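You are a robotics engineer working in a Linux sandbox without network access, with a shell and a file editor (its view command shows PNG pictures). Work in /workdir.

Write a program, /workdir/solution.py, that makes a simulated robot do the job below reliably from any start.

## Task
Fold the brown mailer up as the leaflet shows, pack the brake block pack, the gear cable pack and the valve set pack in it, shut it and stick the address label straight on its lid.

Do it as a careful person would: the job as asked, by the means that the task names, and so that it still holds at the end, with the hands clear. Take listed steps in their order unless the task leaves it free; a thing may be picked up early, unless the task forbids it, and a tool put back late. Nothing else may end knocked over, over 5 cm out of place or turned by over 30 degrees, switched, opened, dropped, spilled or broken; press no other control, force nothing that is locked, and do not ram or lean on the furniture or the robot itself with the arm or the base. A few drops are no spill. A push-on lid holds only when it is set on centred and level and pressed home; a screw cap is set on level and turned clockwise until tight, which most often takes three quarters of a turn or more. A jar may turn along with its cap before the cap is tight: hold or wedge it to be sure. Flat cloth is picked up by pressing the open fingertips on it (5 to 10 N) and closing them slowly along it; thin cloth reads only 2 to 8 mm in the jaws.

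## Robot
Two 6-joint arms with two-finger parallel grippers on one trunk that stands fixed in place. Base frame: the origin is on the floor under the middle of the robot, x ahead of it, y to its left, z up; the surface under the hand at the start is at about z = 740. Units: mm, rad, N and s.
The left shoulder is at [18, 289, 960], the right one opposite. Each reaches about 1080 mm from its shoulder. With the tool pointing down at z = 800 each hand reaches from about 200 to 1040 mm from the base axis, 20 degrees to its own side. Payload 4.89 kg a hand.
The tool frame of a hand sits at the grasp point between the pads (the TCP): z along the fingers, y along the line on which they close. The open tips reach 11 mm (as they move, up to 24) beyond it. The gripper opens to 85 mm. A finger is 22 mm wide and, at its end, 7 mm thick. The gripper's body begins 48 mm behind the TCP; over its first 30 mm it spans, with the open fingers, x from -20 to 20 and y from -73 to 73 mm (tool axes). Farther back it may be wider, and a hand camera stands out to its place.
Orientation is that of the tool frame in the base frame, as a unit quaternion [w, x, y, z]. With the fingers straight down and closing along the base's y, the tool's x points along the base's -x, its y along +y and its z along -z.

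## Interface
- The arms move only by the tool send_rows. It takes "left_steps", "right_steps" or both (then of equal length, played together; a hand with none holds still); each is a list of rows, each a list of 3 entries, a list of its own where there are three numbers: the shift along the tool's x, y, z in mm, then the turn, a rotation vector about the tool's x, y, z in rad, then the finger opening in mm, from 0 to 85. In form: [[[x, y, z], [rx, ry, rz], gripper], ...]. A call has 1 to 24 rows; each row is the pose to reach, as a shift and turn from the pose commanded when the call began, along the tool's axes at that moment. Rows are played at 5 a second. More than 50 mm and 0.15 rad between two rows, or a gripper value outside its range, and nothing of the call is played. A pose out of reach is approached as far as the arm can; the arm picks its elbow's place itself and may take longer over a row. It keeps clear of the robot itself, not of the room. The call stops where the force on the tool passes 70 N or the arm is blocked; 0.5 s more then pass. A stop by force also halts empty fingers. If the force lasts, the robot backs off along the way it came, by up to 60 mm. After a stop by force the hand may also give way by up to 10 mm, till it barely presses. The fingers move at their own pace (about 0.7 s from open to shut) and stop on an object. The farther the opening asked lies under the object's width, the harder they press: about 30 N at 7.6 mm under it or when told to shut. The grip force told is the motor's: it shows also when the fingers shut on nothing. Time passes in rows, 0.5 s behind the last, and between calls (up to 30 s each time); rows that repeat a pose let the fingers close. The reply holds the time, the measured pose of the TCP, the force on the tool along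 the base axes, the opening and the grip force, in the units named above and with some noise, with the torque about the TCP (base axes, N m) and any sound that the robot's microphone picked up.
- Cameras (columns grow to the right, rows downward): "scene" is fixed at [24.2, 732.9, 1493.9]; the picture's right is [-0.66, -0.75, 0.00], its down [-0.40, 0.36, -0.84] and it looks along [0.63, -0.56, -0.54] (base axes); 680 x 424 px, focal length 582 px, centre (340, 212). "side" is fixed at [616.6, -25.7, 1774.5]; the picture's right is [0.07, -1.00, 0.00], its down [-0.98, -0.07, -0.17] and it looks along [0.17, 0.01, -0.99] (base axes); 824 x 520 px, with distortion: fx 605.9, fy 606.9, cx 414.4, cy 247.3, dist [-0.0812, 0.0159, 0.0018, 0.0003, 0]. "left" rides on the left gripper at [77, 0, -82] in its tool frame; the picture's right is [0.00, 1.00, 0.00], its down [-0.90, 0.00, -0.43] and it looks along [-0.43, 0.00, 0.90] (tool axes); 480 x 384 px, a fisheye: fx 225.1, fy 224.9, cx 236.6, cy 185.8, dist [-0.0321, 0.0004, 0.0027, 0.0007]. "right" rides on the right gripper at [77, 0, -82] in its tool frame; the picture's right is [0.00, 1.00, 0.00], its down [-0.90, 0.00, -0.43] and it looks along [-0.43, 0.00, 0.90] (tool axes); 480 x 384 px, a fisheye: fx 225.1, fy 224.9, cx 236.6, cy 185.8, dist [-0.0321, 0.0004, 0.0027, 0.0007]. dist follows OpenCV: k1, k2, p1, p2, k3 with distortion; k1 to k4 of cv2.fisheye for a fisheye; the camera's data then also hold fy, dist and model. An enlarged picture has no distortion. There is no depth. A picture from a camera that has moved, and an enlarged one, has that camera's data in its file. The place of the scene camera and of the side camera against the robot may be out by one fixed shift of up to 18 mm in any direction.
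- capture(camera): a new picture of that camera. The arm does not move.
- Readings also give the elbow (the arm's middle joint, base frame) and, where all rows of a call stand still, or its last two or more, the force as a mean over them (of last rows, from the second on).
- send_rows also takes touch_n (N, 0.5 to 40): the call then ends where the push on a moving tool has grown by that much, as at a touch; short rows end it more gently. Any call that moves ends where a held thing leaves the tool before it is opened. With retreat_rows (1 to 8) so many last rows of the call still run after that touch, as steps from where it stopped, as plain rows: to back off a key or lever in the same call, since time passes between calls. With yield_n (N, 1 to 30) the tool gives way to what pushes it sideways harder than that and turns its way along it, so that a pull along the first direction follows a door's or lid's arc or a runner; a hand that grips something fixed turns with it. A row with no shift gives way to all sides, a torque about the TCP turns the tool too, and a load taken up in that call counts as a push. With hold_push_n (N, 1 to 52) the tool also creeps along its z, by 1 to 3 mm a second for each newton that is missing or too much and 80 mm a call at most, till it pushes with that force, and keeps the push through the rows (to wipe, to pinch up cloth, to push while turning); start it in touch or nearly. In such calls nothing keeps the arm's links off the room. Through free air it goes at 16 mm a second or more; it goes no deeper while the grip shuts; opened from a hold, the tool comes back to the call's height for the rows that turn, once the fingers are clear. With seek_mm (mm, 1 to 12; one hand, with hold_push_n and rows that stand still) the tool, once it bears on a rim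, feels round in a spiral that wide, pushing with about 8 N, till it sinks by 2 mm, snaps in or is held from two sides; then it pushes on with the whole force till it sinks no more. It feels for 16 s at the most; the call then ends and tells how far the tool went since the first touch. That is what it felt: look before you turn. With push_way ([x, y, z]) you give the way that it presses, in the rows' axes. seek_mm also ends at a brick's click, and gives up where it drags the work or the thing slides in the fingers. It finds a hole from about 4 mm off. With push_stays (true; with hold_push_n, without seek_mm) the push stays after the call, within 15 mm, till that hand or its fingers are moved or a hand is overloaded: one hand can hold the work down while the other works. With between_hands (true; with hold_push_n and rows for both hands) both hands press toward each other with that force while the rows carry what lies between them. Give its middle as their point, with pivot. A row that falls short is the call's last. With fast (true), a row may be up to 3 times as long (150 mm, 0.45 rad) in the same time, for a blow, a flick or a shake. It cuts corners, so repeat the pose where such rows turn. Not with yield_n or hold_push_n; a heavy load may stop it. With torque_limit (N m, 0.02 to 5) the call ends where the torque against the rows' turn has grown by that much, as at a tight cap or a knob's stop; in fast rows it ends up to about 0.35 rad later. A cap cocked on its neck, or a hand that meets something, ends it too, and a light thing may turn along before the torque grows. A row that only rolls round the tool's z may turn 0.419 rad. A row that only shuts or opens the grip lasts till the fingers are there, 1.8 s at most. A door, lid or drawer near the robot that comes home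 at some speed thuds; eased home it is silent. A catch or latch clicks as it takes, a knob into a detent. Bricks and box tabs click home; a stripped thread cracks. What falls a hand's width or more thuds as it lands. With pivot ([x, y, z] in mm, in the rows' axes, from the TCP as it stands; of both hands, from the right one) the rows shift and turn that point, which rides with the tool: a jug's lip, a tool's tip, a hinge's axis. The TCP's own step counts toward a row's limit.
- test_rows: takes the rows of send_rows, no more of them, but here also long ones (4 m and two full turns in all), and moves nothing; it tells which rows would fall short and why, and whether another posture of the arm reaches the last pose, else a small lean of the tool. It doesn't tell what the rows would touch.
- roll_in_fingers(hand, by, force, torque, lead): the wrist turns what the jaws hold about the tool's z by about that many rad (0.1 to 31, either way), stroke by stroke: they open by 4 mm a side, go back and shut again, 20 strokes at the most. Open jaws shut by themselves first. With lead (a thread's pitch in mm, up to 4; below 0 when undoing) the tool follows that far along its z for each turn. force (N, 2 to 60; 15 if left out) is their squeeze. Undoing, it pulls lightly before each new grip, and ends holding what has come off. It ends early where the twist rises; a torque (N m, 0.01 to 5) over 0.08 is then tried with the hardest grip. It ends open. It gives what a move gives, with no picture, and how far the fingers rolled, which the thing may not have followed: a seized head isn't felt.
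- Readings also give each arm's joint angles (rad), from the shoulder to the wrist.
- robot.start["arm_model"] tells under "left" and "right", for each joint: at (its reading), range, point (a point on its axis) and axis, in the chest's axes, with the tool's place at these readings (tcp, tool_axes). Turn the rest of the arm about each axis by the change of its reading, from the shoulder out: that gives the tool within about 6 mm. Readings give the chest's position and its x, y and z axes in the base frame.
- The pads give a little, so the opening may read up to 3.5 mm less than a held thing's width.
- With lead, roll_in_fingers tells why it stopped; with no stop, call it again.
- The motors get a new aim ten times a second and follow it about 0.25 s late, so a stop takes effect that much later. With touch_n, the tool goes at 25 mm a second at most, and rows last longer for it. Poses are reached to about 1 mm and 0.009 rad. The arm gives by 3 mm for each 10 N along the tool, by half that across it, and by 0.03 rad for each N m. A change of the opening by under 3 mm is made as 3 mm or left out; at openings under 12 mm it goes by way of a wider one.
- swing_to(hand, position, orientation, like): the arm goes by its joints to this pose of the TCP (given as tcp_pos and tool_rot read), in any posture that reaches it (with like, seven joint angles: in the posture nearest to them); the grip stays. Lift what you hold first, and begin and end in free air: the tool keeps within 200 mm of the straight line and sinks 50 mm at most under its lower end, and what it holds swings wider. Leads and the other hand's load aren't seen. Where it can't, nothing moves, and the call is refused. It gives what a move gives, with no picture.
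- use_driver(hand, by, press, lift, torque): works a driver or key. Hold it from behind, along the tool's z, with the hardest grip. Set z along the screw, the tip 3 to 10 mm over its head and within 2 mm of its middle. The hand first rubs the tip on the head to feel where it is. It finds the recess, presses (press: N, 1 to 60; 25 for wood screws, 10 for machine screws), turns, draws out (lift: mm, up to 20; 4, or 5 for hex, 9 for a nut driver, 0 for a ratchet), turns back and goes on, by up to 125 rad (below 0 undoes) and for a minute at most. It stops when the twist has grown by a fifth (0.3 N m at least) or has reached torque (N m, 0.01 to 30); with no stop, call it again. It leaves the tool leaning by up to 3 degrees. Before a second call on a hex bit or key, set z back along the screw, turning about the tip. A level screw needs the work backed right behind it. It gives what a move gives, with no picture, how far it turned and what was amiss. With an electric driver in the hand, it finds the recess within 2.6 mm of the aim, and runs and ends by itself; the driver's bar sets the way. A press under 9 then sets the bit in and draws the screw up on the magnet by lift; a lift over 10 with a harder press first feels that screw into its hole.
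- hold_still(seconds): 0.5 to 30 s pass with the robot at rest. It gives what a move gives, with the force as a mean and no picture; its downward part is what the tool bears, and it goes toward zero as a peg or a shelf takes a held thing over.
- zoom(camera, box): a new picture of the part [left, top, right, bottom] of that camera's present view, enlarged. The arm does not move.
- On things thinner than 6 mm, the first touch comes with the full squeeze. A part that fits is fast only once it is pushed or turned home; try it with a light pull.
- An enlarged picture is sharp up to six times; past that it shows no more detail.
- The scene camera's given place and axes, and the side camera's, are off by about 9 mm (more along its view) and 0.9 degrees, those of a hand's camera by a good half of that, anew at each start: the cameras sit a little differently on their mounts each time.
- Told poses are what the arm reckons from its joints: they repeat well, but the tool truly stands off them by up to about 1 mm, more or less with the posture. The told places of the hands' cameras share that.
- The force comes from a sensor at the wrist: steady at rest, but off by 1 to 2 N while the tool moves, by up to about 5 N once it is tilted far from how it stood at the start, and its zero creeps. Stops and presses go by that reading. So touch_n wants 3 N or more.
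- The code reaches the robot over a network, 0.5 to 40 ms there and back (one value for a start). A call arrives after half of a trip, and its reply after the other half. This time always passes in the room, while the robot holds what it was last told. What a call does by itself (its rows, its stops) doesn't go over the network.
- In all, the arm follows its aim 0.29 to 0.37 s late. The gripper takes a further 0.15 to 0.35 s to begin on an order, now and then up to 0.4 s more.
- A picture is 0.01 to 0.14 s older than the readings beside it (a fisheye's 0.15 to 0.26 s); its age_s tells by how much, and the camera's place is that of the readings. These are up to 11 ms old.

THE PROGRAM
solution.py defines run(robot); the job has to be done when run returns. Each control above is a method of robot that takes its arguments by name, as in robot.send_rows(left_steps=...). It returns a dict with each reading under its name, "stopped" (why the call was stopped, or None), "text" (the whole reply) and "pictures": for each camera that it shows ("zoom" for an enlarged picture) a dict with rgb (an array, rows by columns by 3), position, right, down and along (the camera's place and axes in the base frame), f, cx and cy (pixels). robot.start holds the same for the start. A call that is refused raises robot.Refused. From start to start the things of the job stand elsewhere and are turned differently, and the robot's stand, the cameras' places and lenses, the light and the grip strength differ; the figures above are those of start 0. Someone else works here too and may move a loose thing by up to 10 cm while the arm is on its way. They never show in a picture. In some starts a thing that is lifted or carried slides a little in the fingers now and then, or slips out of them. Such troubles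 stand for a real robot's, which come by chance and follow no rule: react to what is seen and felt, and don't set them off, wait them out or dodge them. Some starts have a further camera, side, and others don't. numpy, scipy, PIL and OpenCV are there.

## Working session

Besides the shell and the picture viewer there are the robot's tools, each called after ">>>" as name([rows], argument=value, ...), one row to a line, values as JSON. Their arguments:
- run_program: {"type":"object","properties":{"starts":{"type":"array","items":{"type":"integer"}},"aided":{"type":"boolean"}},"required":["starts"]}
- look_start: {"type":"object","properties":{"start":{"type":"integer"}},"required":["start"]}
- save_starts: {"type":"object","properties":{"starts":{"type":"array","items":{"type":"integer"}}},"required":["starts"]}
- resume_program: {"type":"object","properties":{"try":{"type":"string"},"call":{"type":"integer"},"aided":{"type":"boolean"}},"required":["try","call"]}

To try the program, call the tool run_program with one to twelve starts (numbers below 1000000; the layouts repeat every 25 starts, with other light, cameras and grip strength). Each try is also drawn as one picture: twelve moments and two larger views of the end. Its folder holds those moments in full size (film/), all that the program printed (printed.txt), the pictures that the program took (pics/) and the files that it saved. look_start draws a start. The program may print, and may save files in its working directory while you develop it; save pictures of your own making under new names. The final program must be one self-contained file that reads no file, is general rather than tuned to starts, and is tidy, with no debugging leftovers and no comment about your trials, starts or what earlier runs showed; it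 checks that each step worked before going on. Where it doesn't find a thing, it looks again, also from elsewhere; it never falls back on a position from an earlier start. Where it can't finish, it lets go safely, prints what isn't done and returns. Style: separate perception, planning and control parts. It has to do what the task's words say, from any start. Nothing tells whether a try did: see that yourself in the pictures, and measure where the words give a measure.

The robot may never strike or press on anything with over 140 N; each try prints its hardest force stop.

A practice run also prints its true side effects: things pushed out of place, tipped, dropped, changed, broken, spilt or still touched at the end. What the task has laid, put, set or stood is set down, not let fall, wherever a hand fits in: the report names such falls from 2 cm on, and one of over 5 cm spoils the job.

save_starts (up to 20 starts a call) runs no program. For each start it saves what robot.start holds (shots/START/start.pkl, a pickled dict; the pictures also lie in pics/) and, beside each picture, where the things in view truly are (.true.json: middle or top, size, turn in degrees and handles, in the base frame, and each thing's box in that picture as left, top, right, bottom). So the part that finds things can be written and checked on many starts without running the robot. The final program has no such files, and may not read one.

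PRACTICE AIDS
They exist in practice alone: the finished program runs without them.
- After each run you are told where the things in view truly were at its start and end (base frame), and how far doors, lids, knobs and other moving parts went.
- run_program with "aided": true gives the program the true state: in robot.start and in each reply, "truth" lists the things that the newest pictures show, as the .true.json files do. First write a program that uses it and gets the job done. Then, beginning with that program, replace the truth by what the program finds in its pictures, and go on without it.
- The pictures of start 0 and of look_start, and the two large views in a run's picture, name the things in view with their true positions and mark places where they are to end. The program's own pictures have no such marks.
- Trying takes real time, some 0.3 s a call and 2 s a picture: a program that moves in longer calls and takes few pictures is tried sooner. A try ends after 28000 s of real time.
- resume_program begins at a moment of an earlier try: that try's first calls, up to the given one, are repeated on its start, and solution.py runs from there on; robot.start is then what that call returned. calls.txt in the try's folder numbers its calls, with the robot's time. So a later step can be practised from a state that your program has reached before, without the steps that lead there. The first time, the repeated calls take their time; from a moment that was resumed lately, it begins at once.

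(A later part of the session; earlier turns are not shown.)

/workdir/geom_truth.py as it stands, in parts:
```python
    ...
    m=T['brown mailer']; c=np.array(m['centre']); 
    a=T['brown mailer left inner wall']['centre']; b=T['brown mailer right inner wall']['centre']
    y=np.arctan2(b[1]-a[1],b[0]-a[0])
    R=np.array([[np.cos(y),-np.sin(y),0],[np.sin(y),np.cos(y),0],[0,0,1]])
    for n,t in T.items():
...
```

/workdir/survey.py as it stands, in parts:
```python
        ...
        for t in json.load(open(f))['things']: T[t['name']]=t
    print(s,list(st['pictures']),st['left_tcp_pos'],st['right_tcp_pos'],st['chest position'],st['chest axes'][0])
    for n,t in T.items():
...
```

```bash
cd /workdir; python3 - <<'EOF'
import re
s=open('geom_truth.py').read()
s=s.replace("""    a=T['brown mailer left inner wall']['centre']; b=T['brown mailer right inner wall']['centre']
    y=np.arctan2(b[1]-a[1],b[0]-a[0])
""","""    y=np.radians(m['yaw'])
""")
open('geom_truth.py','w').write(s)
EOF
python3 geom_truth.py; python3 -c "import mujoco; print(mujoco.__version__)"
```

```text
brake block pack {'n': ([0.0], 1)}
brown mailer inside {'top': ([-0.0, 4.0, 2.0], 25)}
gear cable pack {'n': ([0.0], 1)}
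valve set pack {'n': ([0.0], 1)}
address label {'n': ([0.0], 1)}
brown mailer left front ear {'centre': ([-113.8, -82.1, 0.0], 22), 'pivot': ([-90.0, -84.2, 0.0], 22), 'axis': ([0.0, 1.0, 0.0], 22), 'handle': ([-131.9, -78.2, 0.0], 22)}
brown mailer front wall {'centre': ([0.0, -83.4, 0.0], 19), 'pivot': ([0.0, -54.0, 0.0], 19), 'axis': ([-1.0, 0.0, 0.0], 19)}
brown mailer left outer wall {'centre': ([-122.9, -0.1, 0.0], 23), 'pivot': ([-93.4, -0.1, 0.0], 23), 'axis': ([0.0, 1.0, 0.0], 23)}
brown mailer left wall top {'centre': ([-155.7, 0.0, 0.0], 23), 'pivot': ([-152.3, 0.1, 0.0], 23), 'axis': ([0.0, 1.0, 0.0], 23)}
brown mailer left inner wall {'centre': ([-188.1, 0.0, 0.0], 21), 'pivot': ([-159.0, 0.1, 0.0], 21), 'axis': ([0.0, 1.0, 0.0], 21), 'handle': ([-209.5, 0.1, 0.0], 21)}
brown mailer left back ear {'centre': ([-113.5, 82.2, 0.0], 15), 'pivot': ([-89.8, 84.4, 0.0], 15), 'axis': ([-0.0, 1.0, 0.0], 15), 'handle': ([-131.8, 78.2, 0.0], 15)}
brown mailer right front ear {'centre': ([113.7, -82.3, 0.0], 17), 'pivot': ([89.9, -84.4, 0.0], 17), 'axis': ([-0.0, -1.0, 0.0], 17), 'handle': ([131.8, -78.4, 0.0], 17)}
brown mailer back wall {'centre': ([-0.1, 83.4, 0.0], 12), 'pivot': ([-0.1, 53.9, 0.0], 12), 'axis': ([1.0, 0.0, 0.0], 12)}
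brown mailer right outer wall {'centre': ([123.1, -0.3, 0.0], 14), 'pivot': ([93.6, -0.3, 0.0], 14), 'axis': ([-0.0, -1.0, 0.0], 14)}
brown mailer right inner wall {'centre': ([188.1, -0.3, 0.0], 16), 'pivot': ([159.2, -0.3, 0.0], 16), 'axis': ([-0.0, -1.0, 0.0], 16), 'handle': ([209.4, -0.3, 0.0], 16)}
stand {'c': ([-0.1, 31.9, -30.0], 13)}
label stand {'n': ([0.0], 1)}
brown mailer right wall top {'centre': ([155.9, -0.4, 0.0], 14), 'pivot': ([152.3, -0.3, 0.0], 14), 'axis': ([-0.0, -1.0, 0.0], 14)}
brown mailer left lid wing {'centre': ([-103.8, 165.8, 0.0], 9), 'pivot': ([-82.1, 163.6, 0.0], 9), 'axis': ([-0.0, 1.0, 0.0], 9), 'handle': ([-124.3, 176.6, 0.0], 9)}
brown mailer lid {'centre': ([0.2, 165.4, 0.0], 8), 'pivot': ([0.2, 112.8, 0.0], 8), 'axis': ([1.0, -0.0, 0.0], 8)}
brown mailer right lid wing {'centre': ([104.1, 165.7, 0.0], 9), 'pivot': ([82.3, 163.6, 0.0], 9), 'axis': ([-0.0, -1.0, 0.0], 9), 'handle': ([124.4, 176.6, 0.0], 9)}
brown mailer tuck flap {'centre': ([0.4, 243.8, 0.0], 5), 'pivot': ([0.1, 217.5, 0.0], 5), 'axis': ([1.0, -0.0, 0.0], 5), 'handle': ([0.4, 261.9, 0.0], 5)}
brown mailer right back ear {'centre': ([114.0, 81.8, 0.0], 9), 'pivot': ([90.3, 84.0, 0.0], 9), 'axis': ([-0.0, -1.0, 0.0], 9), 'handle': ([132.2, 77.9, 0.0], 9)}
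3.10.0
```

View /workdir/runs/004_start4/pics/000_side.png

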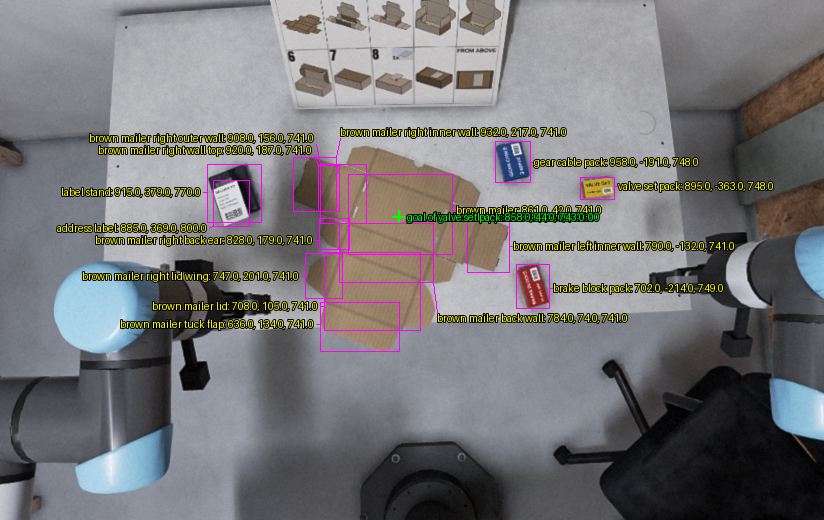

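```bash
mkdir -p /workdir/dev; cd /workdir; cat > dev/base.py <<'EOF'
import numpy as np, json
from scipy.spatial.transform import Rotation as Rot
np.set_printoptions(precision=1, suppress=True, linewidth=200)
rad=np.radians
def unit(v):
    v=np.asarray(v,float); return v/np.linalg.norm(v)
def pose(p,R=None):
    T=np.eye(4); T[:3,3]=p
    if R is not None: T[:3,:3]=R
    return T
def rot(axis,deg): return Rot.from_rotvec(unit(axis)*rad(deg)).as_matrix()
def turn(axis,deg,point=(0,0,0)):
    R=rot(axis,deg); point=np.asarray(point,float)
    return pose(point-R@point,R)
def shift(x=0,y=0,z=0): return pose((x,y,z))
def inv(T): return pose(-T[:3,:3].T@T[:3,3],T[:3,:3].T)
def apply(T,p): return np.asarray(p,float)@T[:3,:3].T+T[:3,3]
def axes(z,x):
    z=unit(z); x=np.asarray(x,float); x=unit(x-z*(x@z))
    return np.column_stack([x,np.cross(z,x),z])
def gap(A,B):
    return np.linalg.norm(A[:3,3]-B[:3,3]), Rot.from_matrix(A[:3,:3].T@B[:3,:3]).magnitude()
def blend(A,B,t):
    r=Rot.from_matrix(A[:3,:3].T@B[:3,:3]).as_rotvec()
    return pose(A[:3,3]+t*(B[:3,3]-A[:3,3]),A[:3,:3]@Rot.from_rotvec(r*t).as_matrix())
def tip_len(w):
    return float(np.interp(w,[0,20,40,60,85],[24,23.6,21.8,18.5,11]))
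H=('left','right')
class Rig:
    def __init__(s,robot):
        s.robot=robot; s.r=robot.start; s.truth={}
        s.note(s.r)
        s.cmd={h:s.meas(h) for h in H}
        s.grip={h:(0 if s.r[h+'_grip_width']<2 else min(85,s.r[h+'_grip_width'])) for h in H}
    def note(s,r):
        if 'left_tcp_pos' in r: s.r=r
        t=r.get('truth')
        if t:
            if isinstance(t,dict): t=t.get('things',t)
            for x in t: s.truth[x['name']]=x
        return r
    def meas(s,h):
        q=s.r[h+'_tool_rot']
        return pose(s.r[h+'_tcp_pos'],Rot.from_quat([q[1],q[2],q[3],q[0]]).as_matrix())
    def force(s,h): return np.array(s.r[h+'_contact_force'])
    def sync(s,h): s.cmd[h]=s.meas(h)
    def move(s,left=None,right=None,mm=40,ang=0.13,verbose=False,**o):
        """left/right: lists of poses or (pose,grip); waypoints are paired."""
        P={h:w for h,w in(('left',left),('right',right)) if w is not None}
        for h in P:
            if not isinstance(P[h],list): P[h]=[P[h]]
        n=max(len(w) for w in P.values())
        rows={h:[] for h in P}; cur={h:(s.cmd[h],s.grip[h]) for h in P}
        for i in range(n):
            nx={}
            for h,w in P.items():
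                x=w[min(i,len(w)-1)]
                nx[h]=(cur[h][0] if x[0] is None else x[0],x[1]) if isinstance(x,tuple) else (x,cur[h][1])
            k=max(1,*[int(np.ceil(max(gap(cur[h][0],nx[h][0])[0]/mm,gap(cur[h][0],nx[h][0])[1]/ang)-1e-6)) for h in P])
            for h in P:
                for j in range(1,k+1):
                    rows[h].append((blend(cur[h][0],nx[h][0],j/k),cur[h][1]+(nx[h][1]-cur[h][1])*j/k))
            cur=nx
        N=len(next(iter(rows.values())))
        for a in range(0,N,24):
            kw={}
            for h in P:
                I=inv(s.cmd[h]); L=[]
                for T,g in rows[h][a:a+24]:
                    D=I@T; L.append([D[:3,3].tolist(),Rot.from_matrix(D[:3,:3]).as_rotvec().tolist(),float(g)])
                kw[h+'_steps']=L
            r=s.note(s.robot.send_rows(**kw,**o))
            if verbose: print(r['text'])
            for h in P:
                s.cmd[h],s.grip[h]=rows[h][a:a+24][-1]
            if r['stopped']:
                print('   STOP:',r['stopped'])
                for h in P: s.sync(h)
                return r
            for h in P:
                d,an=gap(s.cmd[h],s.meas(h))
                if d>6 or an>0.05: print('   off',h,round(d,1),round(an,3),r['text'].split('\n')[0])
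        return r
    def angles(s):
        return {n.replace('brown mailer ',''):t['now'] for n,t in s.truth.items() if 'now' in t}
    def zoom_at(s,cam,p,half):
        c=s.robot.start['pictures'][cam] if cam in s.robot.start.get('pictures',{}) else s.cams[cam]
        d=np.asarray(p,float)-c['position']; z=d@c['along']
        u=c['cx']+c['f']*(d@c['right'])/z; v=c['cy']+c['f']*(d@c['down'])/z; h=c['f']*half/z
        Hh,W=c['rgb'].shape[:2]
        return s.note(s.robot.zoom(camera=cam,box=[max(0,int(u-h*1.5)),max(0,int(v-h)),min(W,int(u+h*1.5)),min(Hh,int(v+h))]))
EOF
cat > solution.py <<'EOF'
import sys,os,time
print(os.getcwd(), os.listdir('.'), os.path.exists('/workdir/dev/base.py'))
sys.path.insert(0,'/workdir/dev')
from base import *
def run(robot):
    g=Rig(robot)
    print([m for m in dir(robot) if not m.startswith('_')])
    print(type(robot.start['truth']), list(g.truth))
    M=pose([746,-34,740],rot([0,0,1],-92))
    D=np.diag([-1.,1,-1])
    t=time.time()
    r=g.move(left=[(pose([746,-34,800],D),0)],verbose=True)
    print(list(r), list(r.get('pictures',{})),time.time()-t)
    r=g.move(left=[pose([746,-34,750],D)],touch_n=5,mm=5,verbose=True)
    r=g.move(left=[g.cmd['left']]*3,verbose=True)
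    r=g.note(robot.hold_still(seconds=1)); print(r['text'])
    r=g.move(left=[shift(z=10)@g.cmd['left']]*3,verbose=True)
    r=g.note(robot.capture(camera='side')); print(r['text'], list(r))
    print([t['name'] for t in r['truth']])
    # right hand looks at the left
    R=axes([0,1,-0.35],[0,0,1])
    print(robot.test_rows(right_steps=[[[0,0,0],[0,0,0],85]])['text'])
    r=g.move(right=[pose([746,-300,900],axes([0,0,-1],[0,-1,0])),pose([746,-200,830],axes([0,1,-.5],[0,-1,2]))],verbose=True)
    g.note(robot.capture(camera='right'))
    g.note(robot.capture(camera='scene'))
    g.note(robot.capture(camera='side'))
EOF
```

```text
(no output)
```

>>> run_program(starts=[0], aided=true)

```text
start 0: the program ran to its end; ended at 15 s after 12 calls; force stops 0; side effects: none; picture: runs/005_start0/film.png
truly, at the start (base frame, mm): brown mailer middle [746.0, -34.0, 741.0], turned -92.0 degrees; brake block pack middle [907.0, -231.0, 749.0], turned -174.0 degrees; brown mailer inside top [750.0, -35.0, 743.0], turned -92.0 degrees; gear cable pack middle [697.0, -347.0, 748.0], turned 96.0 degrees; valve set pack middle [807.0, -354.0, 748.0], turned -116.0 degrees; address label middle [879.0, 333.0, 800.0], turned -57.0 degrees; brown mailer left front ear middle [668.0, 82.0, 741.0], turned to -0.0 degrees (shut 90.0, open 0.0); brown mailer front wall middle [663.0, -32.0, 741.0], turned to 0.0 degrees (shut 90.0, open 0.0); brown mailer left outer wall middle [750.0, 89.0, 741.0], turned to -0.0 degrees (shut 90.0, open 0.0); brown mailer left wall top middle [751.0, 121.0, 741.0], turned to 0.0 degrees (shut 90.0, open 0.0); brown mailer left inner wall middle [752.0, 154.0, 741.0], turned to 0.0 degrees (shut 90.0, open 0.0);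 brown mailer left back ear middle [832.0, 77.0, 741.0], turned to 0.0 degrees (shut 90.0, open 0.0); brown mailer right front ear middle [660.0, -145.0, 741.0], turned to -0.0 degrees (shut 90.0, open 0.0); brown mailer back wall middle [830.0, -37.0, 741.0], turned to -0.0 degrees (shut 90.0, open 0.0); brown mailer right outer wall middle [742.0, -157.0, 741.0], turned to -0.0 degrees (shut 90.0, open 0.0); brown mailer right inner wall middle [740.0, -222.0, 741.0], turned to 0.0 degrees (shut 90.0, open 0.0)
truly, at the end (base frame, mm): brown mailer middle [746.0, -34.0, 741.0], turned -92.0 degrees; brake block pack middle [907.0, -231.0, 749.0], turned -174.0 degrees; brown mailer inside top [750.0, -35.0, 743.0], turned -92.0 degrees; gear cable pack middle [697.0, -347.0, 748.0], turned 96.0 degrees; valve set pack middle [807.0, -354.0, 748.0], turned -116.0 degrees; address label middle [879.0, 333.0, 800.0], turned -57.0 degrees; brown mailer front wall middle [663.0, -32.0, 742.0], turned to 0.0 degrees (shut 90.0, open 0.0); brown mailer back wall middle [830.0, -37.0, 742.0], turned to 0.0 degrees (shut 90.0, open 0.0); brown mailer right inner wall middle [740.0, -222.0, 742.0], turned to -0.0 degrees (shut 90.0, open 0.0); brown mailer left outer wall middle [750.0, 89.0, 742.0], turned to 0.0 degrees (shut 90.0, open 0.0); brown mailer right outer wall middle [742.0, -157.0, 742.0], turned to 0.0 degrees (shut 90.0, open 0.0); brown mailer right wall top middle [741.0, -190.0, 742.0], turned to -0.0 degrees (shut 90.0, open 0.0); brown mailer left front ear middle [668.0, 82.0, 742.0], turned to 0.0 degrees (shut 90.0, open 0.0); brown mailer left back ear middle [832.0, 77.0, 742.0], turned to 0.0 degrees (shut 90.0, open 0.0); brown mailer right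 front ear middle [660.0, -145.0, 742.0], turned to 0.0 degrees (shut 90.0, open 0.0); brown mailer right back ear middle [824.0, -151.0, 742.0], turned to 0.0 degrees (shut 90.0, open 0.0)
truly, parts that move: brown mailer left front ear turns from 90 (shut) to 0 (open) degrees: -0 at the start, -0 to -0 on the way, 0 at the end; brown mailer front wall turns from 90 (shut) to 0 (open) degrees: 0 at the start, 0 to 0 on the way, 0 at the end; brown mailer left outer wall turns from 90 (shut) to 0 (open) degrees: -0 at the start, -0 to -0 on the way, 0 at the end; brown mailer left wall top turns from 90 (shut) to 0 (open) degrees: 0 at the start, 0 to 0 on the way, -0 at the end; brown mailer left inner wall turns from 90 (shut) to 0 (open) degrees: 0 at the start, 0 to 0 on the way, 0 at the end; brown mailer left back ear turns from 90 (shut) to 0 (open) degrees: 0 at the start, 0 to 0 on the way, 0 at the end; brown mailer right front ear turns from 90 (shut) to 0 (open) degrees: -0 at the start, -0 to -0 on the way, 0 at the end; brown mailer back wall turns from 90 (shut) to 0 (open) degrees: -0 at the start, -0 to -0 on the way, 0 at the end
: [-0.305, 0.201, 0.0, 1.606, 1.806, 1.571, -0.304]
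right_elbow: [143.0, -438.9, 1377.1]
left joints allow a turn about the tool's z of: [3.491, -2.618]
chest position: [0.1, 0.0, 960.1]
chest axes: [[1.0, 0.0, 0.0], [0.0, 1.0, 0.0], [0.0, 0.0, 1.0]]
taken ['stopped', 'text', 'taken', 'truth', 'pictures']
['brown mailer', 'brake block pack', 'brown mailer inside', 'gear cable pack', 'valve set pack', 'address label', 'brown mailer front wall', 'brown mailer back wall', 'brown mailer left outer wall', 'brown mailer right outer wall', 'brown mailer left front ear', 'brown mailer right front ear', 'brown mailer left back ear', 'brown mailer right back ear', 'brown mailer left wall top', 'brown mailer right wall top']
every row is in reach
time_s: 14.0
left_tcp_pos: [745.8, -33.8, 776.8]
left_tool_rot: [-0.001, 0.0, 1.0, -0.002]
left_contact_force: [-0.5, 0.5, -0.2]
left_ft_torque: [-0.07, -0.11, -0.01]
left_grip_width: 0.0
left_finger_force: 21.9
left_joint angles: [0.421, 1.002, 0.0, 1.018, 2.019, 1.567, 0.421]
left_elbow: [384.2, 268.1, 1188.9]
right_tcp_pos: [745.8, -256.3, 869.0]
right_tool_rot: [-0.236, 0.928, -0.163, 0.239]
right_contact_force: [0.9, -1.0, 1.5]
right_ft_torque: [0.06, 0.2, 0.15]
right_grip_width: 85.3
right_finger_force: 0.1
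right_joint angles: [-0.103, 0.571, 0.0, 1.93, 3.056, 1.147, -2.775]
right_elbow: [289.0, -437.1, 1318.0]
right joints allow a turn about the tool's z of: [5.76, -0.175]
chest position: [0.1, 0.0, 960.1]
chest axes: [[1.0, 0.0, 0.0], [0.0, 1.0, 0.0], [0.0, 0.0, 1.0]]
time_s: 15.3
left_tcp_pos: [745.8, -33.8, 776.8]
left_tool_rot: [-0.001, 0.0, 1.0, -0.002]
left_contact_force: [-0.4, 0.7, -0.4]
left_ft_torque: [-0.09, -0.09, -0.02]
left_grip_width: 0.0
left_finger_force: 22.0
left_joint angles: [0.421, 1.002, 0.0, 1.018, 2.019, 1.567, 0.421]
left_elbow: [384.2, 268.1, 1188.9]
right_tcp_pos: [746.3, -244.2, 861.9]
right_tool_rot: [-0.28, 0.918, -0.018, 0.28]
right_contact_force: [1.2, -1.3, 1.1]
right_ft_torque: [0.08, 0.17, 0.19]
right_grip_width: 85.3
right_finger_force: 0.0
right_joint angles: [-0.145, 0.628, 0.0, 1.941, 3.143, 0.96, -3.061]
right_elbow: [308.2, -449.3, 1304.0]
right hand out of reach, approached as far as the arm can: row 3 (row 3: joint 6 at its end (1 is at the shoulder); short by 1.0 mm and 0.07 rad)
right joints allow a turn about the tool's z of: [6.109, 0.0]
chest position: [0.1, 0.0, 960.1]
chest axes: [[1.0, 0.0, 0.0], [0.0, 1.0, 0.0], [0.0, 0.0, 1.0]]
   off right 54.5 1.447 time_s: 15.3
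```

```bash
cd /workdir; grep -v -E "^(right_|chest|left_elbow|left_joint)" runs/005_start0/printed.txt | head -90; cat runs/005_start0/calls.txt; ls runs/005_start0/pics
```

```text
/workdir/runs/005_start0 ['.link', 'solution.py', 'printed.txt', 'pics'] True
['Refused', 'start']
<class 'list'> ['brown mailer', 'brake block pack', 'brown mailer inside', 'gear cable pack', 'valve set pack', 'address label', 'brown mailer left front ear', 'brown mailer front wall', 'brown mailer left outer wall', 'brown mailer left wall top', 'brown mailer left inner wall', 'brown mailer left back ear', 'brown mailer right front ear', 'brown mailer back wall', 'brown mailer right outer wall', 'brown mailer right inner wall']
time_s: 2.1
left_tcp_pos: [745.3, -33.9, 799.5]
left_tool_rot: [-0.003, 0.0, 1.0, 0.0]
left_contact_force: [0.0, 0.5, -0.5]
left_ft_torque: [-0.07, -0.01, 0.0]
left_grip_width: 0.0
left_finger_force: 22.8
left joints allow a turn about the tool's z of: [3.491, -2.618]
['stopped', 'text', 'time_s', 'left_tcp_pos', 'left_tool_rot', 'left_contact_force', 'left_ft_torque', 'left_grip_width', 'left_finger_force', 'left_joint angles', 'left_elbow', 'right_tcp_pos', 'right_tool_rot', 'right_contact_force', 'right_ft_torque', 'right_grip_width', 'right_finger_force', 'right_joint angles', 'right_elbow', "left joints allow a turn about the tool's z of", 'chest position', 'chest axes', 'truth', 'pictures'] [] 1.0051510334014893
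time_s: 4.4
left_tcp_pos: [745.8, -34.1, 766.8]
left_tool_rot: [0.0, 0.0, 1.0, -0.001]
left_contact_force: [-0.8, 0.7, 1.3]
left_ft_torque: [-0.1, -0.1, 0.0]
left_grip_width: 0.0
left_finger_force: 19.8
left joints allow a turn about the tool's z of: [3.491, -2.618]
stopped in row 9 (left hand): the force on the tool changed by as much as was asked; the commanded pose now lies on the row's line, as far along as the tool got
   STOP: stopped in row 9 (left hand): the force on the tool changed by as much as was asked; the commanded pose now lies on the row's line, as far along as the tool got
time_s: 5.7
left_tcp_pos: [745.8, -34.1, 766.9]
left_tool_rot: [-0.001, 0.0, 1.0, -0.001]
left_contact_force: [-1.1, 0.1, 0.3]
left_mean force: [-0.62, 0.28, 0.38]
left_ft_torque: [0.0, -0.17, 0.01]
left_grip_width: 0.0
left_finger_force: 19.9
left joints allow a turn about the tool's z of: [3.491, -2.618]
time_s: 7.2
left_tcp_pos: [745.8, -34.1, 766.9]
left_tool_rot: [-0.001, 0.0, 1.0, -0.001]
left_contact_force: [-0.7, 0.2, 0.0]
left_mean force: [-0.7, 0.3, 0.24]
left_ft_torque: [-0.02, -0.12, 0.02]
left_grip_width: 0.0
left_finger_force: 20.2
time_s: 8.5
left_tcp_pos: [745.6, -34.2, 777.0]
left_tool_rot: [-0.001, 0.0, 1.0, -0.002]
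left_contact_force: [-0.3, 0.6, -1.2]
left_mean force: [-0.22, 0.76, -0.87]
left_ft_torque: [-0.08, -0.07, -0.02]
left_grip_width: 0.0
left_finger_force: 22.6
left joints allow a turn about the tool's z of: [3.491, -2.618]
taken ['stopped', 'text', 'taken', 'truth', 'pictures']
['brown mailer', 'brake block pack', 'brown mailer inside', 'gear cable pack', 'valve set pack', 'address label', 'brown mailer front wall', 'brown mailer back wall', 'brown mailer left outer wall', 'brown mailer right outer wall', 'brown mailer left front ear', 'brown mailer right front ear', 'brown mailer left back ear', 'brown mailer right back ear', 'brown mailer left wall top', 'brown mailer right wall top']
every row is in reach
time_s: 14.0
left_tcp_pos: [745.8, -33.8, 776.8]
left_tool_rot: [-0.001, 0.0, 1.0, -0.002]
left_contact_force: [-0.5, 0.5, -0.2]
left_ft_torque: [-0.07, -0.11, -0.01]
left_grip_width: 0.0
left_finger_force: 21.9
right joints allow a turn about the tool's z of: [5.76, -0.175]
time_s: 15.3
left_tcp_pos: [745.8, -33.8, 776.8]
left_tool_rot: [-0.001, 0.0, 1.0, -0.002]
left_contact_force: [-0.4, 0.7, -0.4]
left_ft_torque: [-0.09, -0.09, -0.02]
left_grip_width: 0.0
left_finger_force: 22.0
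right hand out of reach, approached as far as the arm can: row 3 (row 3: joint 6 at its end (1 is at the shoulder); short by 1.0 mm and 0.07 rad)
right joints allow a turn about the tool's z of: [6.109, 0.0]
   off right 54.5 1.447 time_s: 15.3
1 2.1 s send_rows
2 4.4 s send_rows
3 5.7 s send_rows
4 7.2 s hold_still
5 8.5 s send_rows
6 8.5 s capture
7 8.6 s test_rows
8 14.0 s send_rows
9 15.3 s send_rows
10 15.3 s capture
11 15.4 s capture
12 15.4 s capture
000_left.json
000_left.png
000_right.json
000_right.png
000_scene.json
000_scene.png
000_side.json
000_side.png
007_side.json
007_side.png
012_right.json
012_right.png
013_scene.json
013_scene.png
014_side.json
014_side.png
```

View /workdir/runs/005_start0/pics/012_right.png

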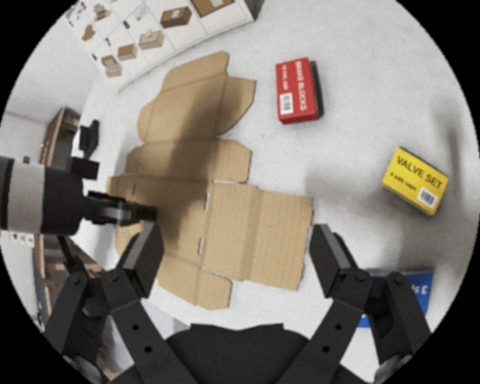

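View /workdir/runs/005_start0/film.png

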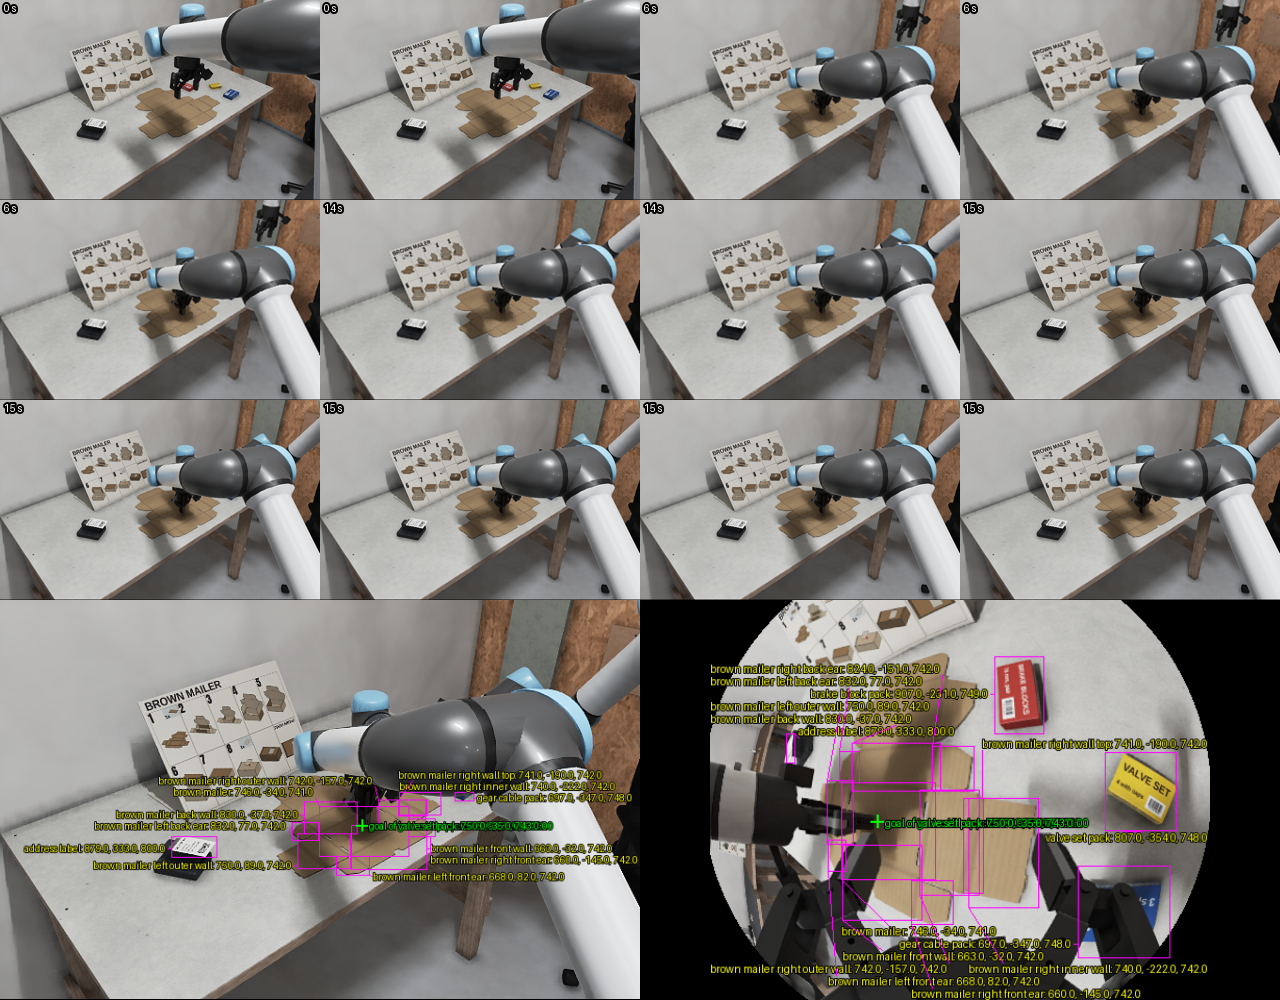

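```bash
cd /workdir; cat > dev/kin.py <<'EOF'
from base import *
import pickle
class Arm:
    def __init__(s,start,h):
        m=start['arm_model'][h]; k=[0,1,3,4,5,6]
        C=pose(start['chest position'],np.array(start['chest axes']).T)
        s.at=np.array(m['at'])[k]; s.range=np.array(m['range'])[k]
        s.pt=apply(C,np.array(m['point'])[k]); s.ax=np.array([unit(C[:3,:3]@np.array(m['axis'][i])) for i in k])
        A=np.array(m['tool_axes'])
        s.T0=C@pose(m['tcp'],axes(A[2],A[0]))
        s.K=[np.array([[0,-a[2],a[1]],[a[2],0,-a[0]],[-a[1],a[0],0]]) for a in s.ax]
    def chain(s,q):
        T=np.eye(4); out=[]
        for i in range(6):
            d=q[i]-s.at[i]; K=s.K[i]; R=np.eye(3)+np.sin(d)*K+(1-np.cos(d))*K@K
            T=T@pose(s.pt[i]-R@s.pt[i],R); out.append(T)
        return out
    def fk(s,q): return s.chain(q)[-1]@s.T0
    def points(s,q):
        c=s.chain(q); return np.array([apply(c[i],s.pt[i]) for i in range(6)])
    def ik(s,T,q):
        q=np.array(q,float)
        for it in range(60):
            c=s.chain(q); F=c[-1]@s.T0
            e=np.r_[(T[:3,3]-F[:3,3])/300,Rot.from_matrix(T[:3,:3]@F[:3,:3].T).as_rotvec()]
            if np.abs(e).max()<2e-4: return q,True
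            J=np.zeros((6,6))
            for i in range(6):
                a=c[i][:3,:3]@s.ax[i]; J[:3,i]=np.cross(a,F[:3,3]-apply(c[i],s.pt[i]))/300; J[3:,i]=a
            d=J.T@np.linalg.solve(J@J.T+1e-4*np.eye(6),e); q+=d*min(1,0.3/np.abs(d).max())
        return q,False
    def margin(s,q): return np.minimum(q-s.range[:,0],s.range[:,1]-q)
def joints(r,h): return np.array(r[h+'_joint angles'])[[0,1,3,4,5,6]]
if __name__=='__main__':
    st=pickle.load(open('/workdir/shots/0/start.pkl','rb'))
    np.set_printoptions(precision=3)
    a=Arm(st,'right'); print(a.fk([-0.145, 0.628, 1.941, 3.143, 0.96, -3.061]))
    a=Arm(st,'left'); print(a.fk([0.421, 1.002, 1.018, 2.019, 1.567, 0.421]))
    a=Arm(st,'right')
    for x in ([0,0,1],[1,0,0],[-1,0,0],[0,0,-1]):
        T=pose([700,-30,1150],axes([0,1,0],x)); q=a.at
        for t in np.linspace(0,1,20): q,ok=a.ik(blend(a.T0,T,t),q)
        print(x,q,ok,a.margin(q).min())
EOF
cd dev; python3 kin.py
```

```text
[[   0.843    0.122    0.523  746.335]
 [  -0.19    -0.843    0.503 -244.665]
 [   0.502   -0.524   -0.688  862.297]
 [   0.       0.       0.       1.   ]]
[[ -1.      0.     -0.003 745.067]
 [  0.      1.     -0.003 -34.813]
 [  0.003  -0.003  -1.    776.644]
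 [  0.      0.      0.      1.   ]]
[0, 0, 1] [ 0.022  0.64   1.062  0.137 -0.021  0.007] True 1.0266248726508644
[1, 0, 0] [ 0.022  0.64   1.061  0.136 -0.021  1.576] True 1.026055291643878
[-1, 0, 0] [0.022 0.809 1.307 3.683 0.022 1.567] True 1.0812999990435816
[0, 0, -1] [ 0.022  0.808  1.309  3.68   0.022 -0.008] True 1.0849922972541375
```

```bash
cd /workdir; cat > solution.py <<'EOF'
import sys,os,time
sys.path.insert(0,'/workdir/dev')
from base import *
import pickle
def run(robot):
    g=Rig(robot)
    D=np.diag([-1.,1,-1]); out=[]
    g.move(left=[pose([500,450,1000],D)],right=[pose([700,-250,1150],D)])
    for x in ([0,0,-1],[0,1,0]):
        T=pose([820,-20,1200],axes([1,0,0],x))
        g.move(right=[T])
        for w in (85,40,0):
            g.move(right=[(T,w),T,T,T,T])
            r=g.zoom_at('side',[750,-20,1200],140)
            out.append((g.meas('right'),w,r['pictures']['zoom']))
            if w==0:
                r=g.zoom_at('side',[810,-20,1200],50)
                out.append((g.meas('right'),w,r['pictures']['zoom']))
    pickle.dump(out,open('hand.pkl','wb'))
EOF
```

```text
(no output)
```

>>> run_program(starts=[0])

```text
start 0: the program ran to its end; ended at 23 s after 17 calls; force stops 0; side effects: none; picture: runs/006_start0/film.png
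truly, at the start (base frame, mm): brown mailer middle [746.0, -34.0, 741.0], turned -92.0 degrees; brake block pack middle [907.0, -231.0, 749.0], turned -174.0 degrees; brown mailer inside top [750.0, -35.0, 743.0], turned -92.0 degrees; gear cable pack middle [697.0, -347.0, 748.0], turned 96.0 degrees; valve set pack middle [807.0, -354.0, 748.0], turned -116.0 degrees; address label middle [879.0, 333.0, 800.0], turned -57.0 degrees; brown mailer left front ear middle [668.0, 82.0, 741.0], turned to -0.0 degrees (shut 90.0, open 0.0); brown mailer front wall middle [663.0, -32.0, 741.0], turned to 0.0 degrees (shut 90.0, open 0.0); brown mailer left outer wall middle [750.0, 89.0, 741.0], turned to -0.0 degrees (shut 90.0, open 0.0); brown mailer left wall top middle [751.0, 121.0, 741.0], turned to 0.0 degrees (shut 90.0, open 0.0); brown mailer left inner wall middle [752.0, 154.0, 741.0], turned to 0.0 degrees (shut 90.0, open 0.0); brown mailer left back ear middle [832.0, 77.0, 741.0], turned to 0.0 degrees (shut 90.0, open 0.0); brown mailer right front ear middle [660.0, -145.0, 741.0], turned to -0.0 degrees (shut 90.0, open 0.0); brown mailer back wall middle [830.0, -37.0, 741.0], turned to -0.0 degrees (shut 90.0, open 0.0); brown mailer right outer wall middle [742.0, -157.0, 741.0], turned to -0.0 degrees (shut 90.0, open 0.0); brown mailer right inner wall middle [740.0, -222.0, 741.0], turned to 0.0 degrees (shut 90.0, open 0.0)
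truly, at the end (base frame, mm): brown mailer middle [746.0, -34.0, 741.0], turned -92.0 degrees; brake block pack middle [907.0, -231.0, 749.0], turned -174.0 degrees; brown mailer inside top [750.0, -35.0, 743.0], turned -92.0 degrees; gear cable pack middle [697.0, -347.0, 748.0], turned 96.0 degrees; valve set pack middle [807.0, -354.0, 748.0], turned -116.0 degrees; address label middle [879.0, 333.0, 800.0], turned -57.0 degrees
truly, parts that move: brown mailer left front ear turns from 90 (shut) to 0 (open) degrees: -0 at the start, -0 to -0 on the way, -0 at the end; brown mailer front wall turns from 90 (shut) to 0 (open) degrees: 0 at the start, 0 to 0 on the way, 0 at the end; brown mailer left outer wall turns from 90 (shut) to 0 (open) degrees: -0 at the start, -0 to -0 on the way, -0 at the end; brown mailer left wall top turns from 90 (shut) to 0 (open) degrees: 0 at the start, 0 to 0 on the way, 0 at the end; brown mailer left inner wall turns from 90 (shut) to 0 (open) degrees: 0 at the start, 0 to 0 on the way, 0 at the end; brown mailer left back ear turns from 90 (shut) to 0 (open) degrees: 0 at the start, 0 to 0 on the way, 0 at the end; brown mailer right front ear turns from 90 (shut) to 0 (open) degrees: -0 at the start, -0 to -0 on the way, -0 at the end; brown mailer back wall turns from 90 (shut) to 0 (open) degrees: -0 at the start, -0 to -0 on the way, -0 at the end
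```

```bash
cd /workdir/dev; cat > handview.py <<'EOF'
from base import *
import pickle,cv2
out=pickle.load(open('../runs/006_start0/hand.pkl','rb'))
def proj(c,P):
    d=P-c['position']; z=d@c['along']
    return np.stack([c['cx']+c['f']*(d@c['right'])/z,c['cy']+c['f']*(d@c['down'])/z],-1)
def rect(T,c,ax,zr,ur,s,step):
    U,Z=np.meshgrid(np.arange(ur[0],ur[1],1/s),np.arange(zr[0],zr[1],1/s))
    P=np.zeros(U.shape+(3,)); P[...,ax]=U; P[...,2]=Z
    uv=proj(c,apply(T,P)).astype(np.float32)
    im=cv2.remap(c['rgb'],uv[...,0],uv[...,1],cv2.INTER_CUBIC)
    im=(255*(im/255.)**0.6).astype(np.uint8); g=im.copy()
    for u in range(ur[0],ur[1],step):
        cv2.line(g,(int((u-ur[0])*s),0),(int((u-ur[0])*s),5000),(255,0,0),1); cv2.putText(im,str(u),(int((u-ur[0])*s)+1,10),0,0.35,(0,0,255))
    for z in range(zr[0],zr[1],step):
        cv2.line(g,(0,int((z-zr[0])*s)),(5000,int((z-zr[0])*s)),(255,0,0),1); cv2.putText(im,str(z),(0,int((z-zr[0])*s)-1),0,0.35,(0,0,255))
    return cv2.addWeighted(im,.75,g,.25,0)
a=[rect(out[i][0],out[i][2],ax,(-220,60),(-120,120),2,20) for i,ax in((0,1),(1,1),(2,1))]
b=[rect(out[4][0],out[4][2],0,(-220,60),(-120,120),2,20)]
c=[rect(out[i][0],out[i][2],ax,(-40,40),(-30,38),7,10) for i,ax in((3,1),(7,0))]
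c=[cv2.resize(x,(480,560)) for x in c]
cv2.imwrite('../pics/hand.png',np.vstack([np.hstack(a),np.hstack(b+c)])[...,::-1])
EOF
python3 handview.py
```

```text
(no output)
```

View /workdir/pics/hand.png

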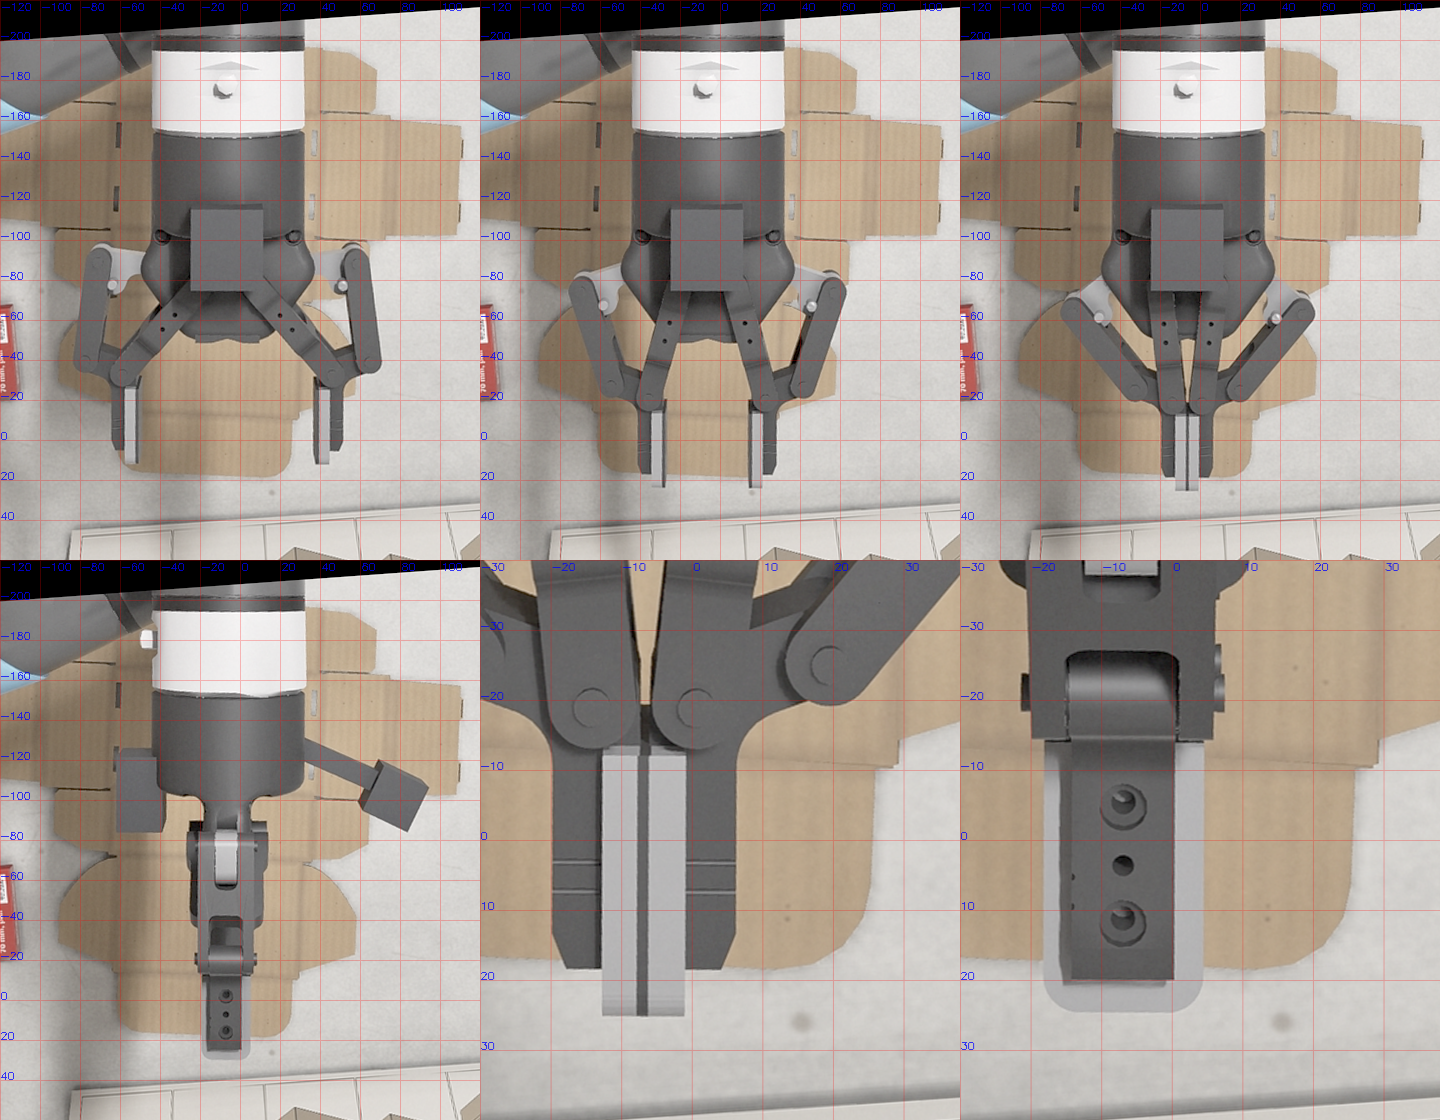

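```bash
cd /workdir; cat > dev/xp.py <<'EOF'
from base import *
from kin import *
import pickle
def tipT(M,p,z,x,off=(0,0,24)):
    """tool pose with tool point off at p (mailer frame)"""
    R=axes(z,x); return M@pose(np.array(p,float)-R@np.array(off,float),R)
def setup(robot,start=0):
    g=Rig(robot); st=pickle.load(open(f'/workdir/shots/{start}/start.pkl','rb'))
    g.cams=st['pictures']; g.arm={h:Arm(st,h) for h in H}
    return g
def show(g,tag,M,cam='side',p=(0,0,30),half=130):
    r=g.zoom_at(cam,apply(M,p),half)
    A={t['name'].replace('brown mailer ',''):t['now'] for t in r['truth'] if 'now' in t}
    m=[(t['centre'],t['yaw'],t['tilt']) for t in r['truth'] if t['name']=='brown mailer']
    print(tag,m,{k:v for k,v in A.items() if abs(v)>0.5})
def F(g,h,M): return M[:3,:3].T@np.array(g.r.get(h+'_mean force',g.r[h+'_contact_force']))
EOF
cat > solution.py <<'EOF'
import sys,os,time
sys.path.insert(0,'/workdir/dev')
from xp import *
def run(robot):
    g=setup(robot)
    M=pose([746,-34.3,740],rot([0,0,1],-92))
    L=tipT(M,(-60,25,3),(0.6,0,-0.8),(0,-1,0),(0,7,24))
    Rr=lambda y,z:tipT(M,(60,y,z),(0,0,-1),(0,-1,0),(-11,0,24))
    g.move(left=[(shift(z=60)@L,0),shift(z=8)@L],right=[(Rr(-120,120),0),Rr(-120,10)])
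    r=g.move(left=[shift(z=-10)@L],touch_n=5,mm=5); print('L',apply(inv(M)@g.meas('left'),(0,7,24)),apply(inv(M)@g.meas('left'),(0,-7,24)))
    g.move(left=[shift(z=-5)@g.cmd['left']]*3); print(F(g,'left',M))
    g.move(right=[Rr(-120,-5)],touch_n=4,mm=3); z0=apply(inv(M)@g.meas('right'),(-11,0,24))[2]; print('z0',z0,F(g,'right',M))
    g.move(right=[Rr(-120,z0+0.7)]*3); print(F(g,'right',M))
    g.move(right=[Rr(-105,z0+0.7)],touch_n=4,mm=2); p=apply(inv(M)@g.meas('right'),(-11,0,24)); print('edge',p,F(g,'right',M))
    Hh=-54-p[1]; print(Hh)
    for a in (0,5,10,20,30,40,50):
        r_=Hh-1.0
        T=Rr(-54-r_*np.cos(rad(a)),z0+0.7+r_*np.sin(rad(a)))
        g.move(right=[T]*3,mm=4); print(a,F(g,'right',M),F(g,'left',M))
        if a in(10,30,50): show(g,a,M,p=(0,-60,20),half=70)
    z=z0+0.7+r_*np.sin(rad(50))
    for y in (-80,-70,-55.5,-90,-120):
        g.move(right=[Rr(y,z-5)]*3,mm=5); print(y,F(g,'right',M),F(g,'left',M))
        show(g,y,M,p=(0,-60,20),half=70)
    g.note(robot.hold_still(seconds=10));show(g,'10s',M,p=(0,-60,20),half=70)
EOF
```

```text
(no output)
```

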